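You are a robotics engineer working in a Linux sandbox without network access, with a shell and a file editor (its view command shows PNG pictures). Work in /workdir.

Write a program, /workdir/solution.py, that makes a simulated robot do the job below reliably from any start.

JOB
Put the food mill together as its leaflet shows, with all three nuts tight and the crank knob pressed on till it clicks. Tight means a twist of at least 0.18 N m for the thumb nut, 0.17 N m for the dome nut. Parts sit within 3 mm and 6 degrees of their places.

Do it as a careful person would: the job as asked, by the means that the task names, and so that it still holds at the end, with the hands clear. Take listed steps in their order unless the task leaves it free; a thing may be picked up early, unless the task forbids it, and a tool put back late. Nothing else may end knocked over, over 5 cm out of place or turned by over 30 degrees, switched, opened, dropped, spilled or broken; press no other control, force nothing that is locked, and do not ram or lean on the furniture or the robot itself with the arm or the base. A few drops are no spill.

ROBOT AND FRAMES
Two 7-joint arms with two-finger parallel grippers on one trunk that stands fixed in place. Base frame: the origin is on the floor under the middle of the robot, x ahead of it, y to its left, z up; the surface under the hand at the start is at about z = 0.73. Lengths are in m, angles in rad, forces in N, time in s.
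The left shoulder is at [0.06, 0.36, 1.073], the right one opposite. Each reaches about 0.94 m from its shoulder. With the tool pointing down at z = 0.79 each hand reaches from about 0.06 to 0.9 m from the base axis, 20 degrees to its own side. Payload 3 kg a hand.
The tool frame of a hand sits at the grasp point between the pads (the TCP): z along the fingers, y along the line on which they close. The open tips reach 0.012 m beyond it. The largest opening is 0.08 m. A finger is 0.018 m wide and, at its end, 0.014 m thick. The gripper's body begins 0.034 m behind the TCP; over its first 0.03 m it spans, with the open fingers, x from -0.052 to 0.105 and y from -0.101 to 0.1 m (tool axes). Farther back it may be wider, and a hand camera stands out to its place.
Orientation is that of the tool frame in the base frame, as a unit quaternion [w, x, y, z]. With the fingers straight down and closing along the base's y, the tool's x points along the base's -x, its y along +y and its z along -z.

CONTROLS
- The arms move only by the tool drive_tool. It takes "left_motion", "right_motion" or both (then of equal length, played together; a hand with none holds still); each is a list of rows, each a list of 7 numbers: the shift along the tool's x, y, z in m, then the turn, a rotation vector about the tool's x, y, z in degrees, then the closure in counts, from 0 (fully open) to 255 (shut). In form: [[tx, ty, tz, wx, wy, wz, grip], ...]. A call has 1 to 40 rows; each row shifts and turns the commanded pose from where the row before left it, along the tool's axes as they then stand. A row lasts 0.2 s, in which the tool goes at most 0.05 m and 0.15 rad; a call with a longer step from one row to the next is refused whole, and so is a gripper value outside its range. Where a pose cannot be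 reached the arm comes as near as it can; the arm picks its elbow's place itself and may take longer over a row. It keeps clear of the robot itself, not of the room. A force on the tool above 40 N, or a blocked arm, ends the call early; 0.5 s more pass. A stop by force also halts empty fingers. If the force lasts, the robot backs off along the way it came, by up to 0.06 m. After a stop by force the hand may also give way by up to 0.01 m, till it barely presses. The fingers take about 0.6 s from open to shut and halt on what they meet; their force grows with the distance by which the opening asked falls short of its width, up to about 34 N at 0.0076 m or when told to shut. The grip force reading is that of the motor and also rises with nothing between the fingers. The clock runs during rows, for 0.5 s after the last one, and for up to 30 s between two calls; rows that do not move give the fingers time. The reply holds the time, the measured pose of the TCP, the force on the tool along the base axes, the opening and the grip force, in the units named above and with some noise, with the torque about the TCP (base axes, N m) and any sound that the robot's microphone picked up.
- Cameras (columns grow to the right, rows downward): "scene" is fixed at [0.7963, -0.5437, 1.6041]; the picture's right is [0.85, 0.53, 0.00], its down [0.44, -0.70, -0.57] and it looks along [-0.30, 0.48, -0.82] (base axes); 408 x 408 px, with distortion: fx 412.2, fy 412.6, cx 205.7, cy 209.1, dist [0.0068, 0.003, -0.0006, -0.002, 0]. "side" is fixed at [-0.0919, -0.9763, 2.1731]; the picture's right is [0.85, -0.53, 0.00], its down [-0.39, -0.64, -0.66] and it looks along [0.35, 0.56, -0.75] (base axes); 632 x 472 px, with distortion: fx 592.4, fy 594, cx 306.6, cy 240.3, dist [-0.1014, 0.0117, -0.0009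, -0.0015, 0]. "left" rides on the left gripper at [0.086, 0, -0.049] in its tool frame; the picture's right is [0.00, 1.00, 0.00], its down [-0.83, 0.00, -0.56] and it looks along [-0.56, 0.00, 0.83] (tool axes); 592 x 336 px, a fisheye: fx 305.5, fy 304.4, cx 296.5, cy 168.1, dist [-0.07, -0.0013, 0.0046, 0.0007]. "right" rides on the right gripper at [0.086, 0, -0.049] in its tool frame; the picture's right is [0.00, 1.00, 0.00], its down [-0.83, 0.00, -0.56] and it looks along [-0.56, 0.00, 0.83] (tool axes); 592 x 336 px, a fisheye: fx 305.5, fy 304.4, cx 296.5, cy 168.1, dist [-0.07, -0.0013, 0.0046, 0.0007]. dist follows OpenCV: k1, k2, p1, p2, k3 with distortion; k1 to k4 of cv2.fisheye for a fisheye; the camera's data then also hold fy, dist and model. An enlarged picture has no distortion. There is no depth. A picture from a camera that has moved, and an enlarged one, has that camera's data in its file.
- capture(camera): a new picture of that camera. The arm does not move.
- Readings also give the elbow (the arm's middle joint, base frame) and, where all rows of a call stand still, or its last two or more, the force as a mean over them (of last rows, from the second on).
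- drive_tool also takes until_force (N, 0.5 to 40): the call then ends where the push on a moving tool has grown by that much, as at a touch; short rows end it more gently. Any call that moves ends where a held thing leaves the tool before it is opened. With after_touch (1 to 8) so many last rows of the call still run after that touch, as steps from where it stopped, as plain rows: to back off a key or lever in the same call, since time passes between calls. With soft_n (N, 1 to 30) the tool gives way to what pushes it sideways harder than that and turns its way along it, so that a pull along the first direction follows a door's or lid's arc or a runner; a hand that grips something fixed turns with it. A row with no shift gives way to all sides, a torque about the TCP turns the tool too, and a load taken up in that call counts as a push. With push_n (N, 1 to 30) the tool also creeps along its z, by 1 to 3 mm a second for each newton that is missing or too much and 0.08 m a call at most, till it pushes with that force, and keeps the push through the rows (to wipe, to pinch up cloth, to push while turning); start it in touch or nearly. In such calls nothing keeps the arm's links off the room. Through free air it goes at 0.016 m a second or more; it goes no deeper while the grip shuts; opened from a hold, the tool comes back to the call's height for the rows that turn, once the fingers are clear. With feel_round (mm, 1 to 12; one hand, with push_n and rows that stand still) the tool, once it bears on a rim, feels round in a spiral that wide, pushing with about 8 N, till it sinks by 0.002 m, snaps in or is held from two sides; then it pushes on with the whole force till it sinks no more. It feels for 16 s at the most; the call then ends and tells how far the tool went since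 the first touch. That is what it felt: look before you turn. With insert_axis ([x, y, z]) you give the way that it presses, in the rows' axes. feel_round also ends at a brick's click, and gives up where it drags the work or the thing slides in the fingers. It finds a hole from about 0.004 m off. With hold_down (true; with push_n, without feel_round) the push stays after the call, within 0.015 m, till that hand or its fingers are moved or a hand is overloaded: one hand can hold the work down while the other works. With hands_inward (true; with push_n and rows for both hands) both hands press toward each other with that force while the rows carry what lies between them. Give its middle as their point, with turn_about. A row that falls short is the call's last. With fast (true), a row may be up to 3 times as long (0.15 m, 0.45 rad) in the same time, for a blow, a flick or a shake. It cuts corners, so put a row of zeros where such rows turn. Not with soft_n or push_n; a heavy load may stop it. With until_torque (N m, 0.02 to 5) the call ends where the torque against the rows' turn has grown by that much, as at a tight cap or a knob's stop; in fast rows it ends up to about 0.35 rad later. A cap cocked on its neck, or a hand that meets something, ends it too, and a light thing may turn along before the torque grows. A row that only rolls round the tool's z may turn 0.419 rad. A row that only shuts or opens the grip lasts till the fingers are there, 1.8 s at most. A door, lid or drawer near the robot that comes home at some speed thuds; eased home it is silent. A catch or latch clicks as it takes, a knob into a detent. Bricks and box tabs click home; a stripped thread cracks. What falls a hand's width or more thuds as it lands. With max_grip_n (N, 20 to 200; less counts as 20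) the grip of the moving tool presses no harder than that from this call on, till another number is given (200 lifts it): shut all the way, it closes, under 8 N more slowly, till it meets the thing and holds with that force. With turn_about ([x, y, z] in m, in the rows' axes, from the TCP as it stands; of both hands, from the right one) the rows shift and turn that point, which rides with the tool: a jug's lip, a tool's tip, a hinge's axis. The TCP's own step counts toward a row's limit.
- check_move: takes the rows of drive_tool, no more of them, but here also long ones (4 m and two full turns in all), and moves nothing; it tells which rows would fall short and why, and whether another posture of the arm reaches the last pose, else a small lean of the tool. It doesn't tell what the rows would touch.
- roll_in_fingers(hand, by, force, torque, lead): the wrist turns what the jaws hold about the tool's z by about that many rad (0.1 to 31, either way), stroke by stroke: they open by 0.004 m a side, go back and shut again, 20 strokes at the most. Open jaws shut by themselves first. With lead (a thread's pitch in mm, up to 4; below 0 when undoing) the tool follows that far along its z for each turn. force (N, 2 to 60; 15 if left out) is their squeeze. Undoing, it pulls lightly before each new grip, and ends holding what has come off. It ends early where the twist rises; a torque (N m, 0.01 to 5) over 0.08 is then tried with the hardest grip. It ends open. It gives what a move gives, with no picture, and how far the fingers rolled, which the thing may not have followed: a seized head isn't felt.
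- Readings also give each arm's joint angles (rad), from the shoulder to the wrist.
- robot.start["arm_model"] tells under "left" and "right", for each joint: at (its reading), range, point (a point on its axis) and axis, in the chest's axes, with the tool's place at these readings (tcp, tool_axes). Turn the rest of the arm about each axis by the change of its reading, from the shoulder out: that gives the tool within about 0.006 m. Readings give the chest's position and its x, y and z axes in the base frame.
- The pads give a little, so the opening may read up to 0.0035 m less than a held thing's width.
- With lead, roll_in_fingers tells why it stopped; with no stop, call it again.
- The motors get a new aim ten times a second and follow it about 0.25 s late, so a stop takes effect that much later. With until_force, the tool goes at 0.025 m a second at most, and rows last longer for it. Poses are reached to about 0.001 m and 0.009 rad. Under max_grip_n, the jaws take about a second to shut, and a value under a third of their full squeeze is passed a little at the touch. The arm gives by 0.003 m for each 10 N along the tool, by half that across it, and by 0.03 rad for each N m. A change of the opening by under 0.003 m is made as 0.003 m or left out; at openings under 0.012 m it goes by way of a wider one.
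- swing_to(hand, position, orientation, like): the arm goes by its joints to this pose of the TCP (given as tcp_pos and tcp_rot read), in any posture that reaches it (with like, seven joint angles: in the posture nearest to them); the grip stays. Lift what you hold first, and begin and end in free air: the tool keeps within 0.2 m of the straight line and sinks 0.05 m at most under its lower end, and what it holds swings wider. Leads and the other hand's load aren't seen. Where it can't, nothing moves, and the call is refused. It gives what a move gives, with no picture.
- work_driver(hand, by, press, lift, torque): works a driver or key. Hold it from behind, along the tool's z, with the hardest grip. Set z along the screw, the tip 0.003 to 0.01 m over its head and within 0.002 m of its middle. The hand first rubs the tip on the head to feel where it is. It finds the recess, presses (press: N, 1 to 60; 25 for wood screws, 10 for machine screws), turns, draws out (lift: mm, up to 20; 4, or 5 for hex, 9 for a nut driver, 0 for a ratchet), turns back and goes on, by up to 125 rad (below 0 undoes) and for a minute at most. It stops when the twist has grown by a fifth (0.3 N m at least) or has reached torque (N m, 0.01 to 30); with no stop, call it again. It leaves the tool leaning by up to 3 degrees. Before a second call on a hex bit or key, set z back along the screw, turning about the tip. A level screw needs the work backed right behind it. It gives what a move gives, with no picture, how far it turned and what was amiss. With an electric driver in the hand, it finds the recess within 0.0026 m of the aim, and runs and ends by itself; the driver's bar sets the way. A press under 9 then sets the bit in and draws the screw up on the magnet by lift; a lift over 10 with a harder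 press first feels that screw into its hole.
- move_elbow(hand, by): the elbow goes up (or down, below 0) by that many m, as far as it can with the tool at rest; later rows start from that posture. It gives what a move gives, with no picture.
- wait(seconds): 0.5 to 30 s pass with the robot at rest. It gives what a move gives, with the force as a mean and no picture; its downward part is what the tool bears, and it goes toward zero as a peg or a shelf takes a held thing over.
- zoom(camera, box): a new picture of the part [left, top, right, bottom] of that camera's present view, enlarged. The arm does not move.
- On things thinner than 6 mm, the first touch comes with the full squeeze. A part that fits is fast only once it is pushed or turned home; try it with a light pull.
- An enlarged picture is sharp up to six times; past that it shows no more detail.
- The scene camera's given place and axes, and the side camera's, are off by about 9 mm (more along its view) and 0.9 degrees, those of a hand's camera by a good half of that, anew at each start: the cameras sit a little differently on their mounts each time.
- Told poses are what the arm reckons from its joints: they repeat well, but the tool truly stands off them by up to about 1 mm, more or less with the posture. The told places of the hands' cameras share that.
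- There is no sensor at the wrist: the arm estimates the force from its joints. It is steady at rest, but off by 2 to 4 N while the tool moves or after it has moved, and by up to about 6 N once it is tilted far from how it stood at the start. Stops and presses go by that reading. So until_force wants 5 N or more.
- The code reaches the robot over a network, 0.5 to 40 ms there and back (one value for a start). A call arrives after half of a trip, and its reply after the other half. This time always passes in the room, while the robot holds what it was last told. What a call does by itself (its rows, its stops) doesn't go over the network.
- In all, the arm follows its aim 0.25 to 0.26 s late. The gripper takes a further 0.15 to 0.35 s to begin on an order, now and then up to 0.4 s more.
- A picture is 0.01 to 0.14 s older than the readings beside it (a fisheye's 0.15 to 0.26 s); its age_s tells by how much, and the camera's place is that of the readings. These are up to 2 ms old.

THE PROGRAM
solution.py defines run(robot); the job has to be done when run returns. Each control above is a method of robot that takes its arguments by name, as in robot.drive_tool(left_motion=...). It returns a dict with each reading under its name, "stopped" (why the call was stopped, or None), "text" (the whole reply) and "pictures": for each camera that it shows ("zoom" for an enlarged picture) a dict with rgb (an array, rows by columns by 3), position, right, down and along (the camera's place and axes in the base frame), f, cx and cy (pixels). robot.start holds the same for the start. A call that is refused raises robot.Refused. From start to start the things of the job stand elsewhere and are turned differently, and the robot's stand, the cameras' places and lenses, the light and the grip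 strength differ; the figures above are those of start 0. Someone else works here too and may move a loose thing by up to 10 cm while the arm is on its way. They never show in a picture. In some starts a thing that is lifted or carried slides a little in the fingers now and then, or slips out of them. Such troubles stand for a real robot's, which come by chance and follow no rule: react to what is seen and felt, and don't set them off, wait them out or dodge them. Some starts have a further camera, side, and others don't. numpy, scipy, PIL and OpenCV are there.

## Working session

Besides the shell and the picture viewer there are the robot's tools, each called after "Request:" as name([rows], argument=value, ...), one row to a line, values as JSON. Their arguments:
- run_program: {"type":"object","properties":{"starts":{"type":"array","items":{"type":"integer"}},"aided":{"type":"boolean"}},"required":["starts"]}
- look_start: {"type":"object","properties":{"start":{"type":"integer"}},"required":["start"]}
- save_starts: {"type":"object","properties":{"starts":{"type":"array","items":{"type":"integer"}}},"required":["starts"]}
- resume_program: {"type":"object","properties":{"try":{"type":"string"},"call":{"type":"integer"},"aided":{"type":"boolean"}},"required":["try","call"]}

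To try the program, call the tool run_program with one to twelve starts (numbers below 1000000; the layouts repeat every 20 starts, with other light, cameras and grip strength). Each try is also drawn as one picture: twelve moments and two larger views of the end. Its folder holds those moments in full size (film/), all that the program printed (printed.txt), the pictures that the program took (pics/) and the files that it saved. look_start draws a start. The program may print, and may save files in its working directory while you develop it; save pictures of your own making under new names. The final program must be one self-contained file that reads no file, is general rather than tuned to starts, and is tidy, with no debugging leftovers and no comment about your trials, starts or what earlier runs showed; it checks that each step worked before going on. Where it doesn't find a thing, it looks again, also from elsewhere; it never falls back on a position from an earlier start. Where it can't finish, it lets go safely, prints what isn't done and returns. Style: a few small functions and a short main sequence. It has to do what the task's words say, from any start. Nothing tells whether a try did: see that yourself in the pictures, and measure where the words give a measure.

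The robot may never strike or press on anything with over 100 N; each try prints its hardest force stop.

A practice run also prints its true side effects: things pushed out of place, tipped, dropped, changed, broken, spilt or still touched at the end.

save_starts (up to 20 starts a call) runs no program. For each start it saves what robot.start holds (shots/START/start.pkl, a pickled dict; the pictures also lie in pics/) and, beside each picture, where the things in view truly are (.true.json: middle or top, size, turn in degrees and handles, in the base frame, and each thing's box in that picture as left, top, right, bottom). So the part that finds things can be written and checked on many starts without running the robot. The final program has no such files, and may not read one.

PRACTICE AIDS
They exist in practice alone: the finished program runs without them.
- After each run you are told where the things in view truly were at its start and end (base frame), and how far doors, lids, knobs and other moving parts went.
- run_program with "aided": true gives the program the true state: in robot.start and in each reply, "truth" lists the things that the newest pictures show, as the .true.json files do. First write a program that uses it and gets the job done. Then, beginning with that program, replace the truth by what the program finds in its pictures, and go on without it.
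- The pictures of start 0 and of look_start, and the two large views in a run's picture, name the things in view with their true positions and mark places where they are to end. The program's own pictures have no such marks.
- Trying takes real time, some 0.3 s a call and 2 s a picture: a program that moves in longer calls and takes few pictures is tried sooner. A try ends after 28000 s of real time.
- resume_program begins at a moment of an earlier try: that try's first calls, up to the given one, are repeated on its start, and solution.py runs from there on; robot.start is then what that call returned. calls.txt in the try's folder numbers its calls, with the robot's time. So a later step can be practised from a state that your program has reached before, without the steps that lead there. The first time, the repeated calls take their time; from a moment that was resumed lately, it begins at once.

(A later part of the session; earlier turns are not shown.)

```bash
cd /workdir; mkdir -p v; python3 -c "
import cv2,numpy as np
ims=[cv2.imread(f'shots/{s}/pics/000_scene.png') for s in range(20)]
print([i.shape for i in ims])
ims=[cv2.resize(i,(408,408)) for i in ims]
cv2.imwrite('v/a.png',np.vstack([np.hstack(ims[r*4:r*4+4]) for r in range(5)]))
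"
```

```text
[(408, 408, 3), (408, 408, 3), (408, 408, 3), (408, 408, 3), (408, 408, 3), (408, 408, 3), (408, 408, 3), (408, 408, 3), (408, 408, 3), (408, 408, 3), (408, 408, 3), (408, 408, 3), (408, 408, 3), (408, 408, 3), (408, 408, 3), (408, 408, 3), (408, 408, 3), (408, 408, 3), (408, 408, 3), (408, 408, 3)]
```

View /workdir/v/a.png

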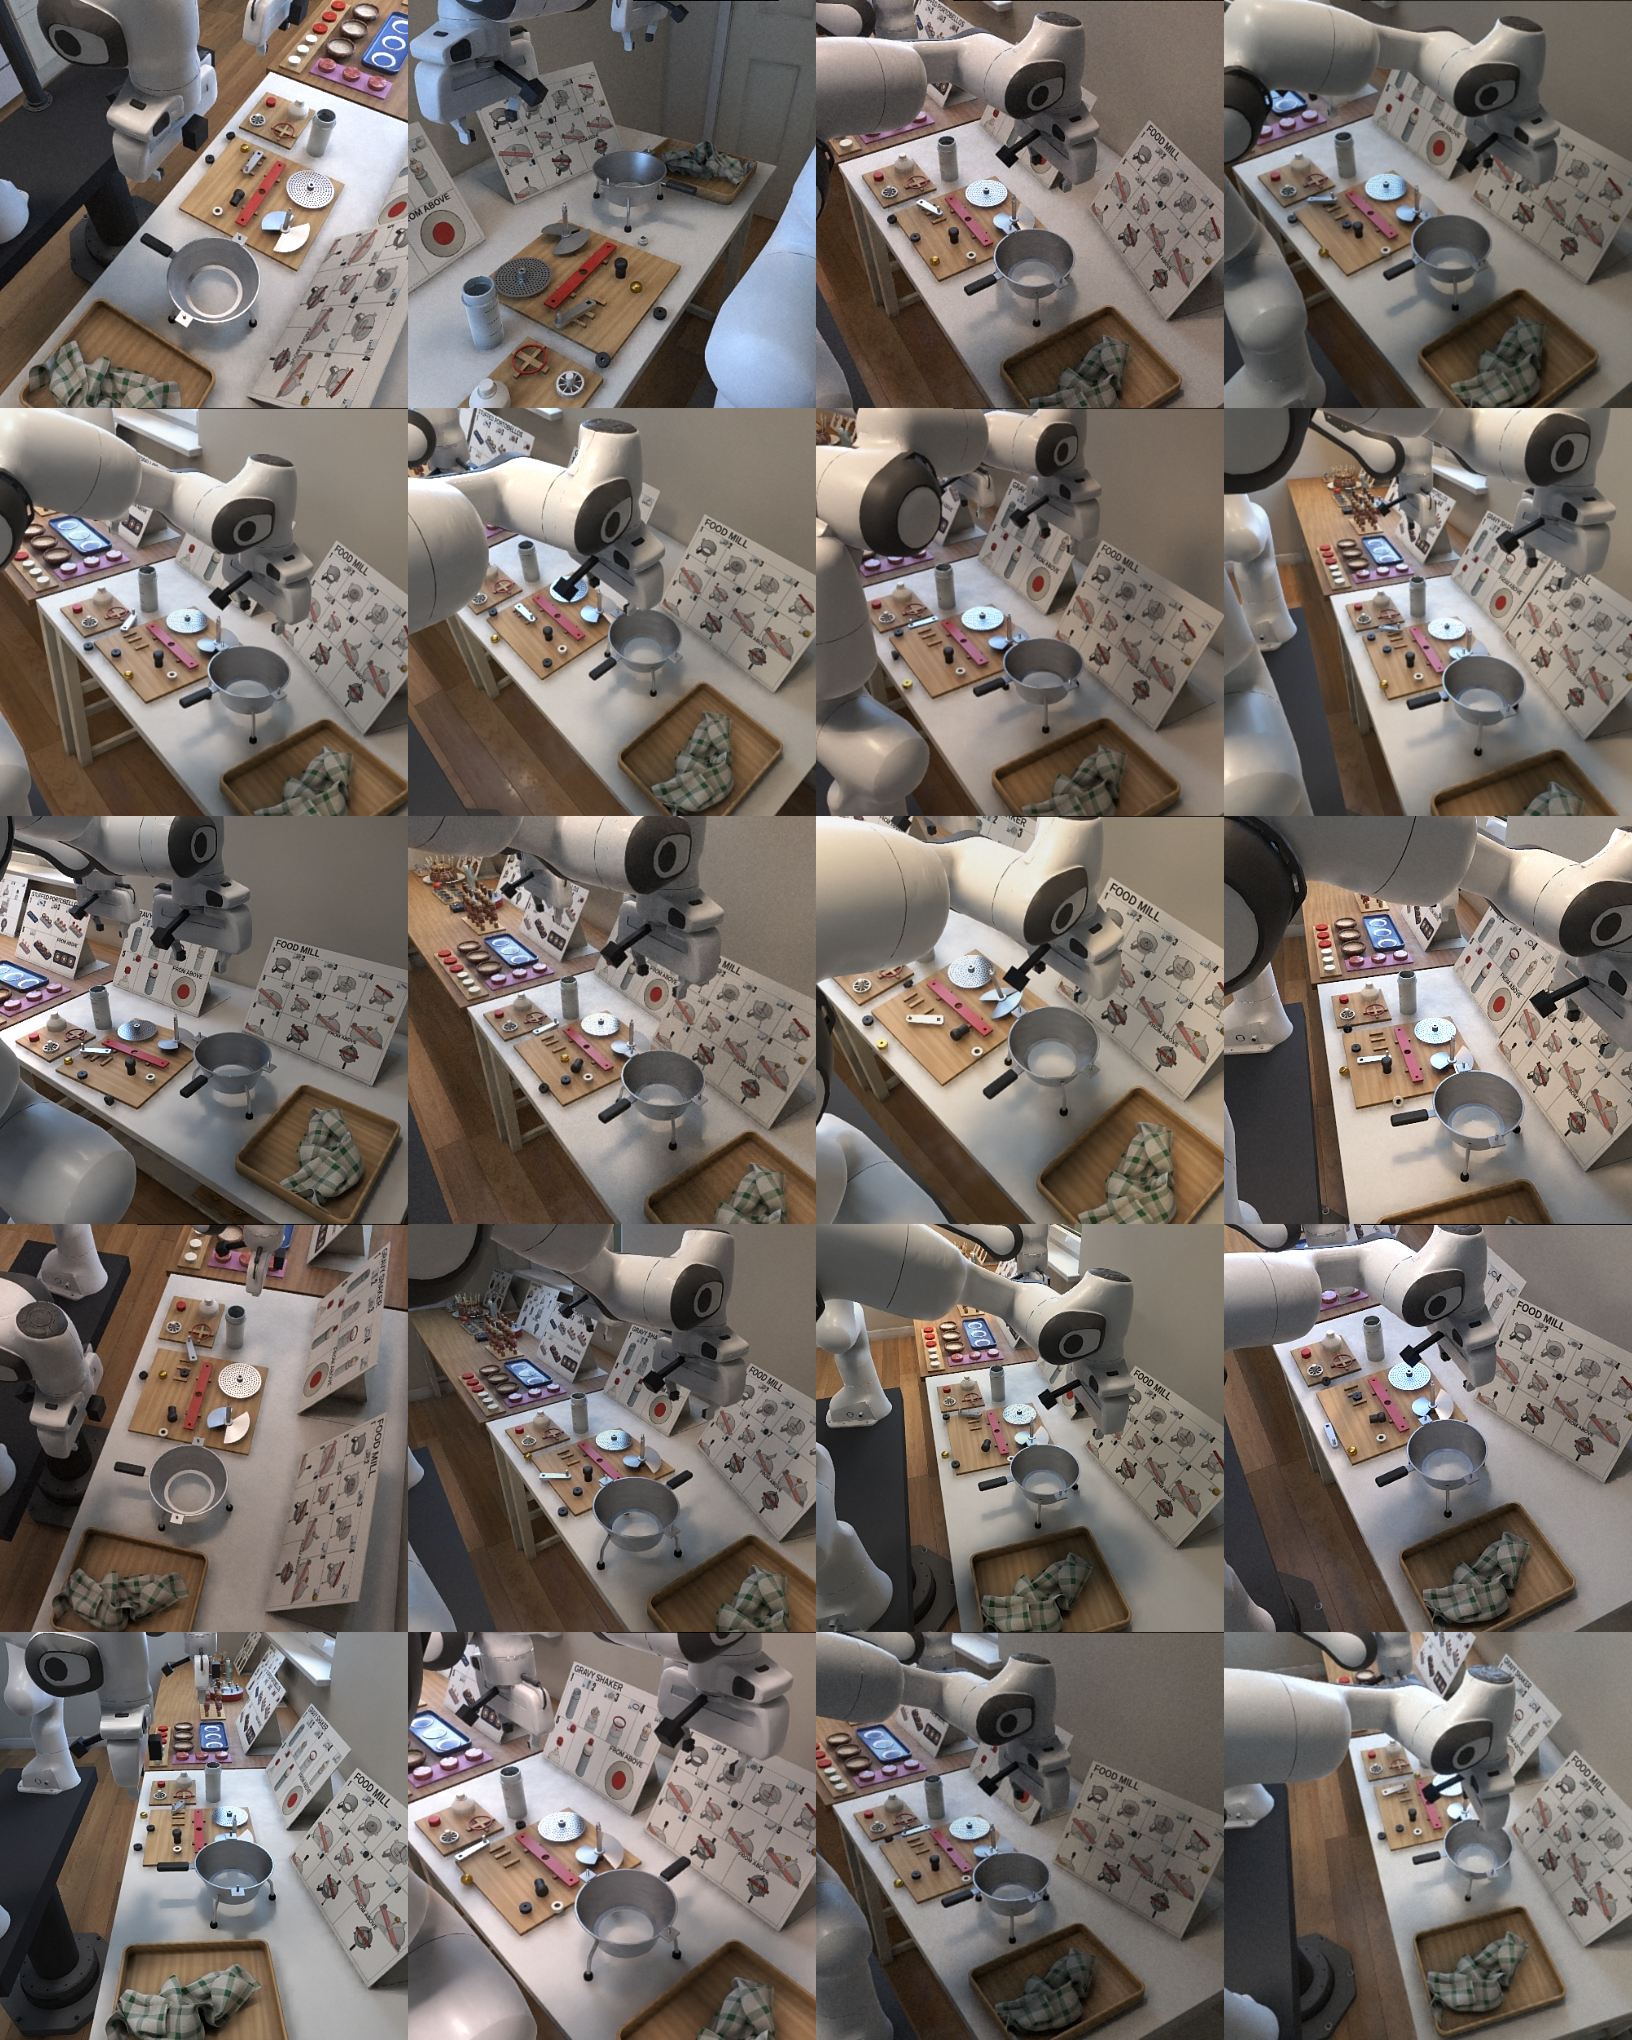

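```bash
cd /workdir; mkdir -p dev; cat > dev/base.py <<'EOF'
import numpy as np, cv2, pickle, time
from scipy.spatial.transform import Rotation as Rot

DOWN = np.array([[-1., 0, 0], [0, 1, 0], [0, 0, -1]])
def Rz(a): return Rot.from_euler('z', a, degrees=True).as_matrix()
def Ry(a): return Rot.from_euler('y', a, degrees=True).as_matrix()
def Rx(a): return Rot.from_euler('x', a, degrees=True).as_matrix()
def q2R(q): return Rot.from_quat([q[1], q[2], q[3], q[0]]).as_matrix()
def R2q(R):
    q = Rot.from_matrix(R).as_quat(); return [float(q[3]), float(q[0]), float(q[1]), float(q[2])]

class Arm:
    def __init__(s, robot, side):
        s.r, s.side = robot, side
        s.last = robot.start
        s.p = np.array(s.last[side + '_tcp_pos'], float); s.R = q2R(s.last[side + '_tcp_rot']); s.g = 0
    def rows(s, p, R, g, v=0.045, w=0.14):
        d = p - s.p; rv = Rot.from_matrix(s.R.T @ R).as_rotvec()
        n = max(1, int(np.ceil(max(np.linalg.norm(d) / v, np.linalg.norm(rv) / w))))
        out = []; Rc = s.R
        for i in range(n):
            out.append([*map(float, Rc.T @ d / n), *map(float, np.degrees(rv / n)), g])
            Rc = Rc @ Rot.from_rotvec(rv / n).as_matrix()
        return out
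    def move(s, p=None, R=None, g=None, v=0.045, w=0.14, still=0, **kw):
        p = s.p if p is None else np.array(p, float); R = s.R if R is None else R
        g = s.g if g is None else g
        rows = s.rows(p, R, g, v, w) + [[0, 0, 0, 0, 0, 0, g]] * still
        for i in range(0, len(rows), 40):
            r = s.r.drive_tool(**{s.side + '_motion': rows[i:i + 40]}, **kw)
            if r['stopped']: break
        s.last = r; s.g = g
        s.p = np.array(r[s.side + '_tcp_pos'], float); s.R = q2R(r[s.side + '_tcp_rot'])
        print('move', s.side, np.round(p, 4), '->', np.round(s.p, 4), 'ang', round(np.degrees(Rot.from_matrix(R.T @ s.R).magnitude()), 2), 'F', r[s.side + '_force'], 'op', r[s.side + '_opening'], r['stopped'], list(r.get('pictures', {})))
        return r
EOF
cat > dev/e1.py <<'EOF'
def save(name, pic):
    pickle.dump(pic, open(name + '.pkl', 'wb'))
    cv2.imwrite(name + '.png', pic['rgb'][..., ::-1])
def run(robot):
    R = Arm(robot, 'right'); L = Arm(robot, 'left')
    r = R.move([0.60, -0.25, 1.06], Ry(-25) @ DOWN, still=2)
    print(r['text']); print(r.keys())
    c = robot.capture(camera='right'); print(c['text'], c.keys())
    save('leaf', c['pictures']['right'])
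    k = 0
    for y in (20, 120, 220):
        for x in (90, 230, 370):
            z = robot.zoom(camera='right', box=[x, y, x + 150, y + 110])
            if k == 0: print(z['text'], {a: b for a, b in z['pictures']['zoom'].items() if a != 'rgb'}, z['pictures']['zoom']['rgb'].shape)
            save(f'z{k}', z['pictures']['zoom']); k += 1
EOF
cat dev/base.py dev/e1.py > solution.py
```

```text
(no output)
```

Request:
run_program(starts=[0], aided=true)

```text
start 0: the program ran to its end; ended at 2 s after 11 calls; force stops 0; side effects: none; picture: runs/002_start0/film.png
truly, at the start (base frame, m): mill hopper middle [0.581, -0.252, 0.799], turned -91.0 degrees; sieve disc middle [0.675, 0.125, 0.757], turned 90.0 degrees; paddle rotor middle [0.675, -0.025, 0.797], turned -90.0 degrees; cross bar middle [0.575, 0.05, 0.751], turned -90.0 degrees; bearing bush middle [0.51, -0.06, 0.747], turned 90.0 degrees; crank arm middle [0.51, 0.121, 0.763], turned -90.0 degrees; thumb nut middle [0.405, 0.186, 0.74], turned 80.0 degrees; thumb nut middle [0.399, 0.082, 0.737], turned -122.0 degrees; dome nut middle [0.464, 0.161, 0.748], turned -122.0 degrees; crank knob middle [0.531, 0.0, 0.753], turned -87.0 degrees; shaker beaker middle [0.63, 0.27, 0.796], turned -90.0 degrees; sealing ring middle [0.527, 0.275, 0.75], turned 90.0 degrees; mill parts board middle [0.58, 0.05, 0.744], turned -90.0 degrees; mixing wheel middle [0.442, 0.275, 0.754], turned 90.0 degrees; shaker lid middle [0.527, 0.368, 0.766], turned 90.0 degrees; drying board middle [0.487, 0.32, 0.739], turned -90.0 degrees
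truly, at the end (base frame, m): mill hopper middle [0.581, -0.252, 0.799], turned -91.0 degrees; sieve disc middle [0.675, 0.125, 0.757], turned 90.0 degrees; paddle rotor middle [0.675, -0.025, 0.797], turned -90.0 degrees; cross bar middle [0.575, 0.05, 0.751], turned -90.0 degrees; bearing bush middle [0.51, -0.06, 0.747], turned 90.0 degrees; crank arm middle [0.51, 0.121, 0.763], turned -90.0 degrees; thumb nut middle [0.405, 0.186, 0.74], turned 80.0 degrees; thumb nut middle [0.399, 0.082, 0.737], turned -122.0 degrees; dome nut middle [0.464, 0.161, 0.748], turned -122.0 degrees; crank knob middle [0.531, 0.0, 0.753], turned -87.0 degrees; food mill leaflet middle [0.875, -0.18, 0.863], turned -92.0 degrees; shaker beaker middle [0.63, 0.27, 0.796], turned -90.0 degrees; sealing ring middle [0.527, 0.275, 0.75], turned 90.0 degrees; mill parts board middle [0.58, 0.05, 0.744], turned -90.0 degrees; mixing wheel middle [0.442, 0.275, 0.754], turned 90.0 degrees; wooden tray middle [0.56, -0.505, 0.747], turned -90.0 degrees
move right [ 0.6  -0.25  1.06] -> [ 0.6002 -0.2502  1.0599] ang 0.23 F [0.6, 1.6, -0.7] op 0.08 None []
time_s: 1.8
left_tcp_pos: [0.5128, 0.139, 1.1194]
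left_tcp_rot: [0.0, 0.0, 1.0, 0.0]
left_force: [0.6, -0.4, 0.4]
left_mean force: [0.37, -0.13, 0.46]
left_ft_torque: [0.06, 0.04, -0.05]
left_opening: 0.08
left_grip_force: 0.0
left_joint angles: [0.361, -0.164, 0.087, 2.131, 0.016, 1.176, 0.442]
left_elbow: [0.085, 0.343, 1.398]
right_tcp_pos: [0.6002, -0.2502, 1.0599]
right_tcp_rot: [0.216, 0.0, 0.976, -0.002]
right_force: [0.6, 1.6, -0.7]
right_mean force: [0.3, 1.31, -0.47]
right_ft_torque: [-0.07, 0.0, -0.03]
right_opening: 0.08
right_grip_force: 0.0
right_joint angles: [0.094, -0.134, 0.112, 2.407, -0.175, 0.447, 0.347]
right_elbow: [0.098, -0.3469, 1.3971]
right joints allow a turn about the tool's z of: [1.745, -4.014]
chest position: [0.0001, -0.0002, 1.073]
chest axes: [[1.0, 0.0, -0.0001], [0.0, 1.0, 0.0], [0.0001, 0.0, 1.0]]
dict_keys(['stopped', 'text', 'time_s', 'left_tcp_pos', 'left_tcp_rot', 'left_force', 'left_mean force', 'left_ft_torque', 'left_opening', 'left_grip_force', 'left_joint angles', 'left_elbow', 'right_tcp_pos', 'right_tcp_rot', 'right_force', 'right_mean force', 'right_ft_torque', 'right_opening', 'right_grip_force', 'right_joint angles', 'right_elbow', "right joints allow a turn about the tool's z of", 'chest position', 'chest axes', 'truth', 'pictures'])
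taken dict_keys(['stopped', 'text', 'taken', 'truth', 'pictures'])
2.45 times; it has an f, cx and cy of its own {'position': array([ 0.5025, -0.2504,  1.0679]), 'right': array([-2.0e-04,  1.0e+00, -3.6e-03]), 'down': array([0.5108, 0.0031, 0.8597]), 'along': array([ 0.8597, -0.0016, -0.5108]), 'f': 748.5, 'cx': 733.1, 'cy': 607.6, 'age_s': 0.24} (592, 592, 3)
```

```bash
cd /workdir; ls -R runs/002_start0 | head -80; cat runs/002_start0/calls.txt
```

```text
runs/002_start0:
calls.txt
film
film.png
leaf.pkl
leaf.png
pics
printed.txt
solution.py
z0.pkl
z0.png
z1.pkl
z1.png
z2.pkl
z2.png
z3.pkl
z3.png
z4.pkl
z4.png
z5.pkl
z5.png
z6.pkl
z6.png
z7.pkl
z7.png
z8.pkl
z8.png

runs/002_start0/film:
00_0s.png
01_0s.png
02_0s.png
03_0s.png
04_0s.png
05_0s.png
06_2s.png
07_2s.png
08_2s.png
09_2s.png
10_2s.png
11_2s.png

runs/002_start0/pics:
000_left.json
000_left.png
000_right.json
000_right.png
000_scene.json
000_scene.png
000_side.json
000_side.png
002_right.json
002_right.png
003_zoom.json
003_zoom.png
004_zoom.json
004_zoom.png
005_zoom.json
005_zoom.png
006_zoom.json
006_zoom.png
007_zoom.json
007_zoom.png
008_zoom.json
008_zoom.png
009_zoom.json
009_zoom.png
010_zoom.json
010_zoom.png
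011_zoom.json
011_zoom.png
1 1.8 s drive_tool
2 1.8 s capture
3 1.8 s zoom
4 1.8 s zoom
5 1.8 s zoom
6 1.9 s zoom
7 1.9 s zoom
8 1.9 s zoom
9 1.9 s zoom
10 2.0 s zoom
11 2.0 s zoom
```

View /workdir/runs/002_start0/film.png

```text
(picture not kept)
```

```bash
cd /workdir; python3 -c "
import cv2,numpy as np,pickle
P=[pickle.load(open(f'runs/002_start0/z{k}.pkl','rb')) for k in range(9)]
for p in P: print(p['f'],p['cx'],p['cy'],p['along'])
F=1500;W,H=1900,1300
u,v=np.meshgrid(np.arange(W),np.arange(H))
x=-(u-W/2)/F+0.17; y=-(v-H/2)/F+0.02
out=np.zeros((H,W,3),np.uint8)
for p in P:
    mx=(x*p['f']+p['cx']).astype('f4');my=(y*p['f']+p['cy']).astype('f4')
    m=(mx>0)&(mx<591)&(my>0)&(my<591)
    out[m]=cv2.remap(p['rgb'],mx,my,cv2.INTER_CUBIC)[m]
out=np.clip(out*1.5,0,255).astype('u1')
cv2.imwrite('v/a.png',out[...,::-1])
"
```

```text
748.5 733.1 607.6 [ 0.8597 -0.0016 -0.5108]
1053.8 260.1 657.2 [ 0.8597 -0.0016 -0.5108]
675.7 -167.7 591.9 [ 0.8598 -0.0016 -0.5107]
877.1 756.2 269.7 [ 0.8598 -0.0016 -0.5107]
1154.5 260.7 267.5 [ 0.8598 -0.0016 -0.5106]
807.5 -199.2 270.5 [ 0.8598 -0.0016 -0.5106]
718.9 728.2 -53.7 [ 0.8598 -0.0016 -0.5106]
1029.4 260.2 -115.7 [ 0.8599 -0.0015 -0.5106]
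646.0 -161.2 -35.0 [ 0.8599 -0.0015 -0.5106]
```

View /workdir/v/a.png

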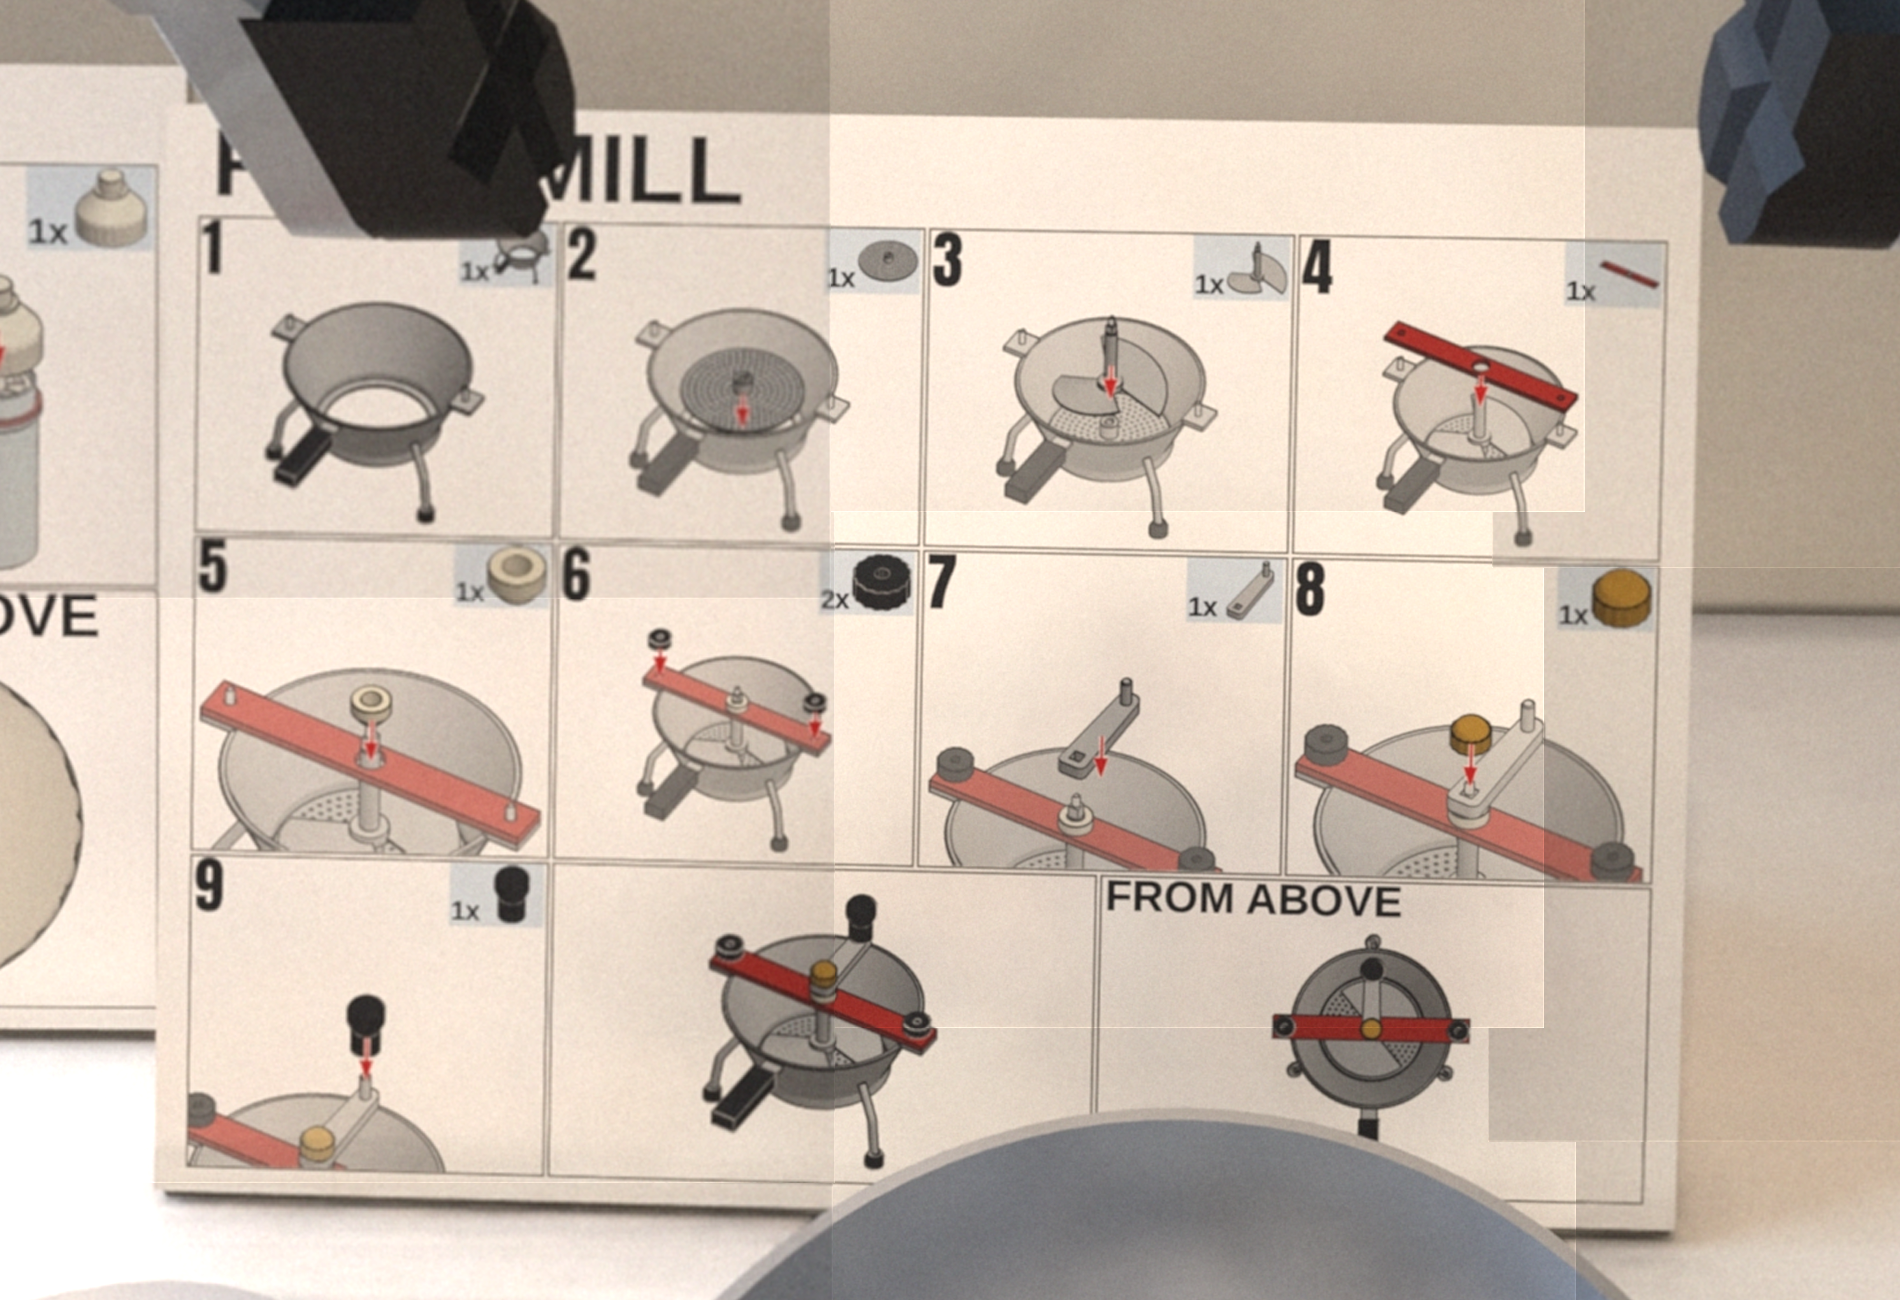

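```bash
cd /workdir; cat >> dev/base.py <<'EOF'

CAM_T = np.array([0.086, 0, -0.049])
_a = np.array([-0.5628, 0, 0.8266]); _a /= np.linalg.norm(_a)
CAM_R = np.array([[0, 1., 0], np.cross(_a, [0, 1., 0]), _a]).T

def cam_axes(pic): return np.array([pic['right'], pic['down'], pic['along']], float).T
def project(pic, X):
    X = np.atleast_2d(X); c = (X - pic['position']) @ cam_axes(pic)
    if pic.get('model') == 'fisheye':
        r = np.hypot(c[:, 0], c[:, 1]) + 1e-12; th = np.arctan2(r, c[:, 2]); k = pic['dist']
        d = th * (1 + k[0] * th**2 + k[1] * th**4 + k[2] * th**6 + k[3] * th**8) / r
        return np.c_[pic['cx'] + pic['f'] * d * c[:, 0], pic['cy'] + pic['fy'] * d * c[:, 1]]
    return np.c_[pic['cx'] + pic['f'] * c[:, 0] / c[:, 2], pic['cy'] + pic.get('fy', pic['f']) * c[:, 1] / c[:, 2]]
def save(name, pic, arm=None):
    pic = dict(pic)
    if arm is not None: pic['tcp'] = (arm.p.copy(), arm.R.copy())
    pickle.dump(pic, open(name + '.pkl', 'wb'))
    cv2.imwrite(name + '.png', pic['rgb'][..., ::-1])
def fake(arm):
    pic = dict(arm.r.start['pictures'][arm.side]); A = arm.R @ CAM_R
    pic.update(position=arm.p + arm.R @ CAM_T, right=A[:, 0], down=A[:, 1], along=A[:, 2]); return pic
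def zoom_at(arm, X, rad, name):
    pic = fake(arm); u, v = project(pic, X)[0]
    h = max(40, rad / np.linalg.norm(np.array(X) - pic['position']) * pic['f'])
    box = [max(0, u - h), max(0, v - h), min(592, u + h), min(336, v + h)]
    z = arm.r.zoom(camera=arm.side, box=[int(b) for b in box]); print(name, box, z['text'])
    save(name, z['pictures']['zoom'], arm); return z
def aim(arm, X, dist, yaw=0, pitch=0):
    R = Rz(yaw) @ Ry(-pitch) @ DOWN
    c = np.array(X) - dist * (R @ CAM_R)[:, 2]
    return c - R @ CAM_T, R
EOF
cat > dev/e2.py <<'EOF'
def run(robot):
    R = Arm(robot, 'right'); L = Arm(robot, 'left')
    for t in robot.start['truth']: print(t)
    T = {}
    for t in robot.start['truth']:
        n = t['name']
        if n in T: n += '2'
        T[n] = t
    L.move([0.45, 0.35, 1.12])
    H = np.array([0.581, -0.252, 0.85])
    for k, (yaw, pitch, d) in enumerate([(0, -34, 0.25), (0, 0, 0.25), (0, 30, 0.27), (70, 0, .25), (-70, 0, .25)]):
        R.move(*aim(R, H, d, yaw, pitch), still=2)
        zoom_at(R, H - [0, 0, .02], 0.13, f'hop{k}')
        zoom_at(R, H + [0, 0.1, 0.005], 0.02, f'studL{k}')
        zoom_at(R, H + [0, -0.1, 0.005], 0.02, f'studR{k}')
    R.move([0.45, -0.35, 1.12], DOWN)
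    for n, rad, d in [('sieve disc', .07, .2), ('paddle rotor', .07, .22), ('cross bar', .12, .22), ('bearing bush', .02, .17), ('crank knob', .03, .17), ('crank arm', .05, .17), ('dome nut', .02, .17), ('thumb nut', .02, .17), ('thumb nut2', .02, .17)]:
        X = np.array(T[n]['centre'])
        for k, (yaw, pitch) in enumerate([(0, -30), (0, 12)]):
            p, Rm = aim(L, X, d + (0.02 if pitch > 0 else 0), yaw, pitch)
            L.move([L.p[0], L.p[1], max(L.p[2], 0.92)]); L.move([p[0], p[1], max(p[2], 0.92)], Rm); L.move(p, Rm, still=2)
            zoom_at(L, X, rad, n.replace(' ', '_') + str(k))
            if n == 'paddle rotor':
                zoom_at(L, X + [0, 0, .04], .015, f'rtop{k}'); zoom_at(L, X - [0, 0, .035], .015, f'rbot{k}')
            if n == 'sieve disc': zoom_at(L, X, .015, f'hub{k}')
EOF
cat dev/base.py dev/e2.py > solution.py
```

```text
(no output)
```

Request:
run_program(starts=[0], aided=true)

```text
start 0: the program ran to its end; ended at 92 s after 100 calls; force stops 0; side effects: none; picture: runs/003_start0/film.png
truly, at the start (base frame, m): mill hopper middle [0.581, -0.252, 0.799], turned -91.0 degrees; sieve disc middle [0.675, 0.125, 0.757], turned 90.0 degrees; paddle rotor middle [0.675, -0.025, 0.797], turned -90.0 degrees; cross bar middle [0.575, 0.05, 0.751], turned -90.0 degrees; bearing bush middle [0.51, -0.06, 0.747], turned 90.0 degrees; crank arm middle [0.51, 0.121, 0.763], turned -90.0 degrees; thumb nut middle [0.405, 0.186, 0.74], turned 80.0 degrees; thumb nut middle [0.399, 0.082, 0.737], turned -122.0 degrees; dome nut middle [0.464, 0.161, 0.748], turned -122.0 degrees; crank knob middle [0.531, 0.0, 0.753], turned -87.0 degrees; shaker beaker middle [0.63, 0.27, 0.796], turned -90.0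 degrees; sealing ring middle [0.527, 0.275, 0.75], turned 90.0 degrees; mill parts board middle [0.58, 0.05, 0.744], turned -90.0 degrees; mixing wheel middle [0.442, 0.275, 0.754], turned 90.0 degrees; shaker lid middle [0.527, 0.368, 0.766], turned 90.0 degrees; drying board middle [0.487, 0.32, 0.739], turned -90.0 degrees
truly, at the end (base frame, m): mill hopper middle [0.581, -0.252, 0.799], turned -91.0 degrees; sieve disc middle [0.675, 0.125, 0.757], turned 90.0 degrees; paddle rotor middle [0.675, -0.025, 0.797], turned -90.0 degrees; cross bar middle [0.575, 0.05, 0.751], turned -90.0 degrees; bearing bush middle [0.51, -0.06, 0.747], turned 90.0 degrees; crank arm middle [0.51, 0.121, 0.763], turned -90.0 degrees; thumb nut middle [0.405, 0.186, 0.74], turned 80.0 degrees; thumb nut middle [0.399, 0.082, 0.737], turned -122.0 degrees; dome nut middle [0.464, 0.161, 0.748], turned -122.0 degrees; crank knob middle [0.531, 0.0, 0.753], turned -87.0 degrees; mixing wheel middle [0.442, 0.275, 0.754], turned 90.0 degrees; mill parts board middle [0.58, 0.05, 0.744], turned -90.0 degrees; sealing ring middle [0.527, 0.275, 0.75], turned 90.0 degrees; drying board middle [0.487, 0.32, 0.739], turned -90.0 degrees; spout cap middle [0.442, 0.36, 0.748], turned 90.0 degrees; shaker beaker middle [0.63, 0.27, 0.796], turned -90.0 degrees
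, cx and cy of its own
move left [0.5013 0.1616 0.92  ] -> [0.5012 0.1611 0.9204] ang 0.16 F [0.6, -0.8, -0.4] op 0.08 None []
move left [0.4211 0.161  0.92  ] -> [0.4215 0.1613 0.9202] ang 0.31 F [-0.2, -0.4, -1.2] op 0.08 None []
move left [0.4211 0.161  0.8493] -> [0.4211 0.1609 0.8486] ang 0.52 F [-1.3, -0.5, -0.8] op 0.08 None []
dome_nut1 [np.float64(257.7500548963606), np.float64(129.0981716185617), np.float64(337.7500548963606), np.float64(209.0981716185617)] 7.23 times; it has an f, cx and cy of its own
move left [0.4211 0.1609 0.92  ] -> [0.4215 0.1609 0.9202] ang 0.16 F [-0.7, -0.6, 0.6] op 0.08 None []
move left [0.4424 0.186  0.92  ] -> [0.4413 0.1857 0.9201] ang 0.16 F [0.9, -0.1, 2.2] op 0.08 None []
move left [0.4424 0.186  0.8241] -> [0.4431 0.1867 0.8247] ang 0.26 F [-0.5, -1.0, -0.3] op 0.08 None []
thumb_nut0 [np.float64(254.9701545639304), np.float64(126.22046884473036), np.float64(334.9701545639304), np.float64(206.22046884473036)] 7.23 times; it has an f, cx and cy of its own
move left [0.4431 0.1867 0.92  ] -> [0.4429 0.1874 0.9192] ang 0.21 F [0.7, -0.3, -1.4] op 0.08 None []
move left [0.3621 0.186  0.92  ] -> [0.3619 0.1859 0.9212] ang 0.37 F [1.2, -0.2, -0.8] op 0.08 None []
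move left [0.3621 0.186  0.8413] -> [0.362  0.1859 0.8413] ang 0.47 F [-0.4, -0.1, -1.2] op 0.08 None []
thumb_nut1 [np.float64(255.7517779494155), np.float64(129.0453508931718), np.float64(335.7517779494155), np.float64(209.0453508931718)] 7.23 times; it has an f, cx and cy of its own
move left [0.362  0.1859 0.92  ] -> [0.3611 0.1857 0.9199] ang 0.11 F [0.0, -0.6, -0.1] op 0.08 None []
move left [0.4364 0.082  0.92  ] -> [0.4371 0.082  0.9196] ang 0.17 F [0.3, -0.6, 0.4] op 0.08 None []
move left [0.4364 0.082  0.8211] -> [0.4367 0.0821 0.8208] ang 0.12 F [1.2, -1.2, 0.9] op 0.08 None []
thumb_nut20 [np.float64(255.99341776159991), np.float64(127.61492243465466), np.float64(335.9934177615999), np.float64(207.61492243465466)] 7.23 times; it has an f, cx and cy of its own
move left [0.4367 0.0821 0.92  ] -> [0.4359 0.0823 0.9208] ang 0.4 F [1.5, -0.2, 0.1] op 0.08 None []
move left [0.3561 0.082  0.92  ] -> [0.3569 0.0828 0.9196] ang 0.12 F [0.3, -0.9, 0.2] op 0.08 None []
move left [0.3561 0.082  0.8383] -> [0.3555 0.0817 0.8381] ang 0.07 F [-0.5, 0.1, 1.1] op 0.08 None []
thumb_nut21 [np.float64(256.98163473262775), np.float64(129.18392869909138), np.float64(336.98163473262775), np.float64(209.18392869909138)] 7.23 times; it has an f, cx and cy of its own
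```

```bash
cd /workdir; head -c 9000 runs/003_start0/printed.txt; cat > dev/mont.py <<'EOF'
import sys,cv2,numpy as np,os
def mont(files,out,cols=3,size=592):
    ims=[]
    for f in files:
        im=cv2.imread(f); s=size/max(im.shape[:2]); im=cv2.resize(im,None,fx=s,fy=s,interpolation=cv2.INTER_AREA if s<1 else cv2.INTER_CUBIC)
        cv2.putText(im,'/'.join(f.split('/')[-2:]),(4,14),0,.5,(0,255,255),1); ims.append(im)
    h=max(i.shape[0] for i in ims); w=max(i.shape[1] for i in ims)
    rows=(len(ims)+cols-1)//cols; M=np.zeros((rows*h,cols*w,3),np.uint8)
    for k,i in enumerate(ims): M[k//cols*h:k//cols*h+i.shape[0],k%cols*w:k%cols*w+i.shape[1]]=i
    cv2.imwrite(out,M)
if __name__=='__main__': mont(sys.argv[4:],sys.argv[1],int(sys.argv[2]),int(sys.argv[3]))
EOF
cd runs/003_start0; python3 ../../dev/mont.py ../../v/a.png 3 592 hop?.png studL[12].png studR[12].png;  python3 ../../dev/mont.py ../../v/b.png 4 480 sieve*.png hub?.png paddle*.png rtop?.png rbot?.png cross*.png;  python3 ../../dev/mont.py ../../v/c.png 4 480 bear*.png crank*.png dome*.png thumb*.png
```

```text
{'name': 'mill hopper', 'centre': [0.581, -0.252, 0.799], 'size': [0.226, 0.289, 0.139], 'yaw': -91.0, 'tilt': 0, 'foot_top_z': [0.73, 0.869]}
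{'name': 'sieve disc', 'centre': [0.675, 0.125, 0.757], 'size': [0.12, 0.12, 0.019], 'yaw': 90.0, 'tilt': 0, 'foot_top_z': [0.748, 0.767]}
{'name': 'paddle rotor', 'centre': [0.675, -0.025, 0.797], 'size': [0.112, 0.112, 0.105], 'yaw': -90.0, 'tilt': 0, 'foot_top_z': [0.744, 0.849]}
{'name': 'cross bar', 'centre': [0.575, 0.05, 0.751], 'size': [0.226, 0.028, 0.006], 'yaw': -90.0, 'tilt': 0, 'foot_top_z': [0.748, 0.754]}
{'name': 'bearing bush', 'centre': [0.51, -0.06, 0.747], 'size': [0.025, 0.024, 0.015], 'yaw': 90.0, 'tilt': 0, 'foot_top_z': [0.74, 0.755]}
{'name': 'crank arm', 'centre': [0.51, 0.121, 0.763], 'size': [0.088, 0.021, 0.03], 'yaw': -90.0, 'tilt': 0, 'foot_top_z': [0.748, 0.778]}
{'name': 'thumb nut', 'centre': [0.405, 0.186, 0.74], 'size': [0.026, 0.025, 0.015], 'yaw': 80.0, 'tilt': 24, 'foot_top_z': [0.727, 0.752]}
{'name': 'thumb nut', 'centre': [0.399, 0.082, 0.737], 'size': [0.026, 0.025, 0.015], 'yaw': -122.0, 'tilt': 0, 'foot_top_z': [0.73, 0.745]}
{'name': 'dome nut', 'centre': [0.464, 0.161, 0.748], 'size': [0.025, 0.024, 0.017], 'yaw': -122.0, 'tilt': 0, 'foot_top_z': [0.74, 0.757]}
{'name': 'crank knob', 'centre': [0.531, 0.0, 0.753], 'size': [0.028, 0.028, 0.042], 'yaw': -87.0, 'tilt': 84, 'foot_top_z': [0.737, 0.769]}
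{'name': 'shaker beaker', 'centre': [0.63, 0.27, 0.796], 'size': [0.06, 0.06, 0.132], 'yaw': -90.0, 'tilt': 0, 'foot_top_z': [0.73, 0.862]}
{'name': 'sealing ring', 'centre': [0.527, 0.275, 0.75], 'size': [0.06, 0.06, 0.004], 'yaw': 90.0, 'tilt': 0, 'foot_top_z': [0.748, 0.752]}
{'name': 'mill parts board', 'centre': [0.58, 0.05, 0.744], 'size': [0.29, 0.33, 0.029], 'yaw': -90.0, 'tilt': 0, 'foot_top_z': [0.73, 0.759]}
{'name': 'mixing wheel', 'centre': [0.442, 0.275, 0.754], 'size': [0.046, 0.044, 0.028], 'yaw': 90.0, 'tilt': 0, 'foot_top_z': [0.74, 0.768]}
{'name': 'shaker lid', 'centre': [0.527, 0.368, 0.766], 'size': [0.06, 0.06, 0.053], 'yaw': 90.0, 'tilt': 0, 'foot_top_z': [0.74, 0.793]}
{'name': 'drying board', 'centre': [0.487, 0.32, 0.739], 'size': [0.175, 0.165, 0.018], 'yaw': -90.0, 'tilt': 0, 'foot_top_z': [0.73, 0.748]}
move left [0.45 0.35 1.12] -> [0.4507 0.3492 1.12  ] ang 0.0 F [1.1, -2.8, 0.3] op 0.08 None []
move right [ 0.6238 -0.252   1.0113] -> [ 0.6237 -0.2524  1.0113] ang 0.16 F [-1.9, -2.0, -0.8] op 0.08 None []
hop0 [np.float64(149.462962364691), np.float64(20.918229978390485), np.float64(443.65556420505783), np.float64(315.11083181875733)] 1.60 times; it has an f, cx and cy of its own
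studL0 [np.float64(373.6776675065139), np.float64(127.861862517725), np.float64(453.6776675065139), np.float64(207.861862517725)] 5.99 times; it has an f, cx and cy of its own
studR0 [np.float64(139.38830731465617), np.float64(128.4465823355944), np.float64(219.38830731465617), np.float64(208.4465823355944)] 5.96 times; it has an f, cx and cy of its own
move right [ 0.5263 -0.252   1.0076] -> [ 0.526  -0.2519  1.0073] ang 0.26 F [-1.2, -0.9, -1.2] op 0.08 None []
hop1 [np.float64(147.66660994900485), np.float64(7.7297286569584855), np.float64(445.35791599208494), np.float64(305.4210347000386)] 1.54 times; it has an f, cx and cy of its own
studL1 [np.float64(373.3085875867104), np.float64(132.43054308473475), np.float64(453.3085875867104), np.float64(212.43054308473475)] 5.97 times; it has an f, cx and cy of its own
studR1 [np.float64(139.80928612655836), np.float64(132.81208900758725), np.float64(219.80928612655836), np.float64(212.81208900758725)] 5.95 times; it has an f, cx and cy of its own
move right [ 0.4368 -0.252   0.9679] -> [ 0.4372 -0.2523  0.9679] ang 0.21 F [0.8, 1.1, -1.0] op 0.08 None []
hop2 [np.float64(154.53740430541544), np.float64(5.296681359691746), np.float64(439.41621687935867), np.float64(290.1754939336349)] 1.62 times; it has an f, cx and cy of its own
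studL2 [np.float64(365.19965474617936), np.float64(132.60926260058562), np.float64(445.19965474617936), np.float64(212.60926260058562)] 6.13 times; it has an f, cx and cy of its own
studR2 [np.float64(148.51144845070525), np.float64(132.00437380789845), np.float64(228.51144845070525), np.float64(212.00437380789845)] 6.13 times; it has an f, cx and cy of its own
move right [ 0.5623 -0.3034  1.0076] -> [ 0.5625 -0.3035  1.0077] ang 0.37 F [-1.6, -0.3, -0.4] op 0.08 None []
hop3 [np.float64(146.5839216382985), np.float64(5.9853783330356976), np.float64(444.36549455397903), np.float64(303.7669512487163)] 1.53 times; it has an f, cx and cy of its own
studL3 [np.float64(289.4997948342523), np.float64(206.9221454575179), np.float64(369.4997948342523), np.float64(286.9221454575179)] 6.50 times; it has an f, cx and cy of its own
studR3 [np.float64(204.87504091697653), np.float64(17.490424136542657), np.float64(284.87504091697656), np.float64(97.49042413654266)] 5.70 times; it has an f, cx and cy of its own
move right [ 0.5623 -0.2006  1.0076] -> [ 0.5617 -0.2002  1.0075] ang 0.58 F [-1.3, 0.3, -0.4] op 0.08 None []
hop4 [np.float64(147.89016396848092), np.float64(4.8170810096827665), np.float64(445.96567165097895), np.float64(302.89258869218077)] 1.53 times; it has an f, cx and cy of its own
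studL4 [np.float64(308.07574434658886), np.float64(16.770437778624185), np.float64(388.07574434658886), np.float64(96.77043777862418)] 5.68 times; it has an f, cx and cy of its own
studR4 [np.float64(222.87156395343578), np.float64(205.80756793375673), np.float64(302.8715639534358), np.float64(285.80756793375673)] 6.50 times; it has an f, cx and cy of its own
move right [ 0.45 -0.35  1.12] -> [ 0.4494 -0.3508  1.1186] ang 0.43 F [0.2, 1.2, -1.7] op 0.08 None []
move left [0.4507 0.3492 1.12  ] -> [0.4504 0.35   1.12  ] ang 0.0 F [-0.2, -1.5, 0.5] op 0.08 None []
move left [0.7102 0.125  0.92  ] -> [0.7097 0.1251 0.9205] ang 0.29 F [1.1, -1.4, 0.9] op 0.08 None []
move left [0.7102 0.125  0.871 ] -> [0.71   0.1248 0.8704] ang 0.41 F [1.0, -1.1, 1.0] op 0.08 None []
sieve_disc0 [np.float64(190.33384549973584), np.float64(61.22804590991905), np.float64(404.81384847918173), np.float64(275.70804888936493)] 2.47 times; it has an f, cx and cy of its own
hub0 [np.float64(257.5738469894588), np.float64(128.468047399642), np.float64(337.5738469894588), np.float64(208.468047399642)] 7.23 times; it has an f, cx and cy of its own
move left [0.71   0.1248 0.92  ] -> [0.711  0.1248 0.9189] ang 0.16 F [0.0, -0.6, -0.6] op 0.08 None []
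move left [0.6104 0.125  0.92  ] -> [0.61   0.1258 0.9207] ang 0.33 F [0.7, -0.3, -0.5] op 0.08 None []
move left [0.6104 0.125  0.8791] -> [0.6101 0.1242 0.8793] ang 0.45 F [-0.8, -0.4, -0.5] op 0.08 None []
sieve_disc1 [np.float64(200.89473893750068), np.float64(70.10016314970879), np.float64(395.18248013075146), np.float64(264.3879043429596)] 2.78 times; it has an f, cx and cy of its own
hub1 [np.float64(258.03860953412607), np.float64(127.2440337463342), np.float64(338.03860953412607), np.float64(207.2440337463342)] 7.23 times; it has an f, cx and cy of its own
move left [0.6101 0.1242 0.92  ] -> [0.6104 0.1247 0.9198] ang 0.16 F [0.0, 0.2, 0.2] op 0.08 None []
move left [ 0.7087 -0.025   0.931 ] -> [6.909e-01 4.000e-04 9.284e-01] ang 7.05 F [1.0, -2.2, -0.7] op 0.08 None []
move left [ 0.7087 -0.025   0.931 ] -> [6.908e-01 3.000e-04 9.287e-01] ang 7.05 F [1.1, -2.4, -0.4] op 0.08 None []
paddle_rotor0 [np.float64(160.83688312583826), np.float64(72.57780255897147), np.float64(358.45582333278986), np.float64(270.1967427659231)] 2.60 times; it has an f, cx and cy of its own
rtop0 [np.float64(211.9736910637175), np.float64(145.54664938904847), np.float64(291.9736910637175), np.float64(225.54664938904847)] 7.04 times; it has an f, cx and cy of its own
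rbot0 [np.float64(224.44565041423493), np.float64(122.60403571906849), np.float64(304.44565041423493), np.float64(202.6040357190685)] 7.16 times; it has an f, cx and cy of its own
move left [6.908e-01 3.000e-04 9.287e-01] -> [6.909e-01 3.000e-04 9.288e-01] ang 0.0 F [1.1, -2.4, -0.3] op 0.08 None []
move left [ 0.5959 -0.025   0.9329] -> [ 0.5956 -0.0252  0.9335] ang 0.24 F [-0.3, -1.3, -1.5] op 0.08 None []
move left [ 0.5959 -0.025   0.9329] -> [ 0.5959 -0.025   0.9327] ang 0.24 F [-0.2, -1.1, -1.4] op 0.08 None []
paddle_rotor1 [np.float64(208.09926900288448), np.float64(79.42705415195883), np.float64(386.3586592143374), np.float64(257.6864443634118)] 3.08 times; it has an f, cx and cy of its own
rtop1 [np.float64(257.09062723006076), np.float64(169.69543745088973), np.float64(337.09062723006076), np.float64(249.69543745088973)] 7.10 times; it has an f, cx and cy of its own
rbot1 [np.float64(257.32012628132213), np.float64(99.51583228257763), np.float64(337.32012628132213), np.float64(179.51583228257763)] 7.18 times; it has an f, cx and cy of its own
move left [ 0.5959 -0.025   0.9327] -> [ 0.5959 -0.025   0.9328] ang 0.0 F [-0.2, -1.0, -1.5] op 0.08 None []
move left [0.6087 0.05   0.92  ] -> [0.6085 0.0504 0.9208] ang 0.48 
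```

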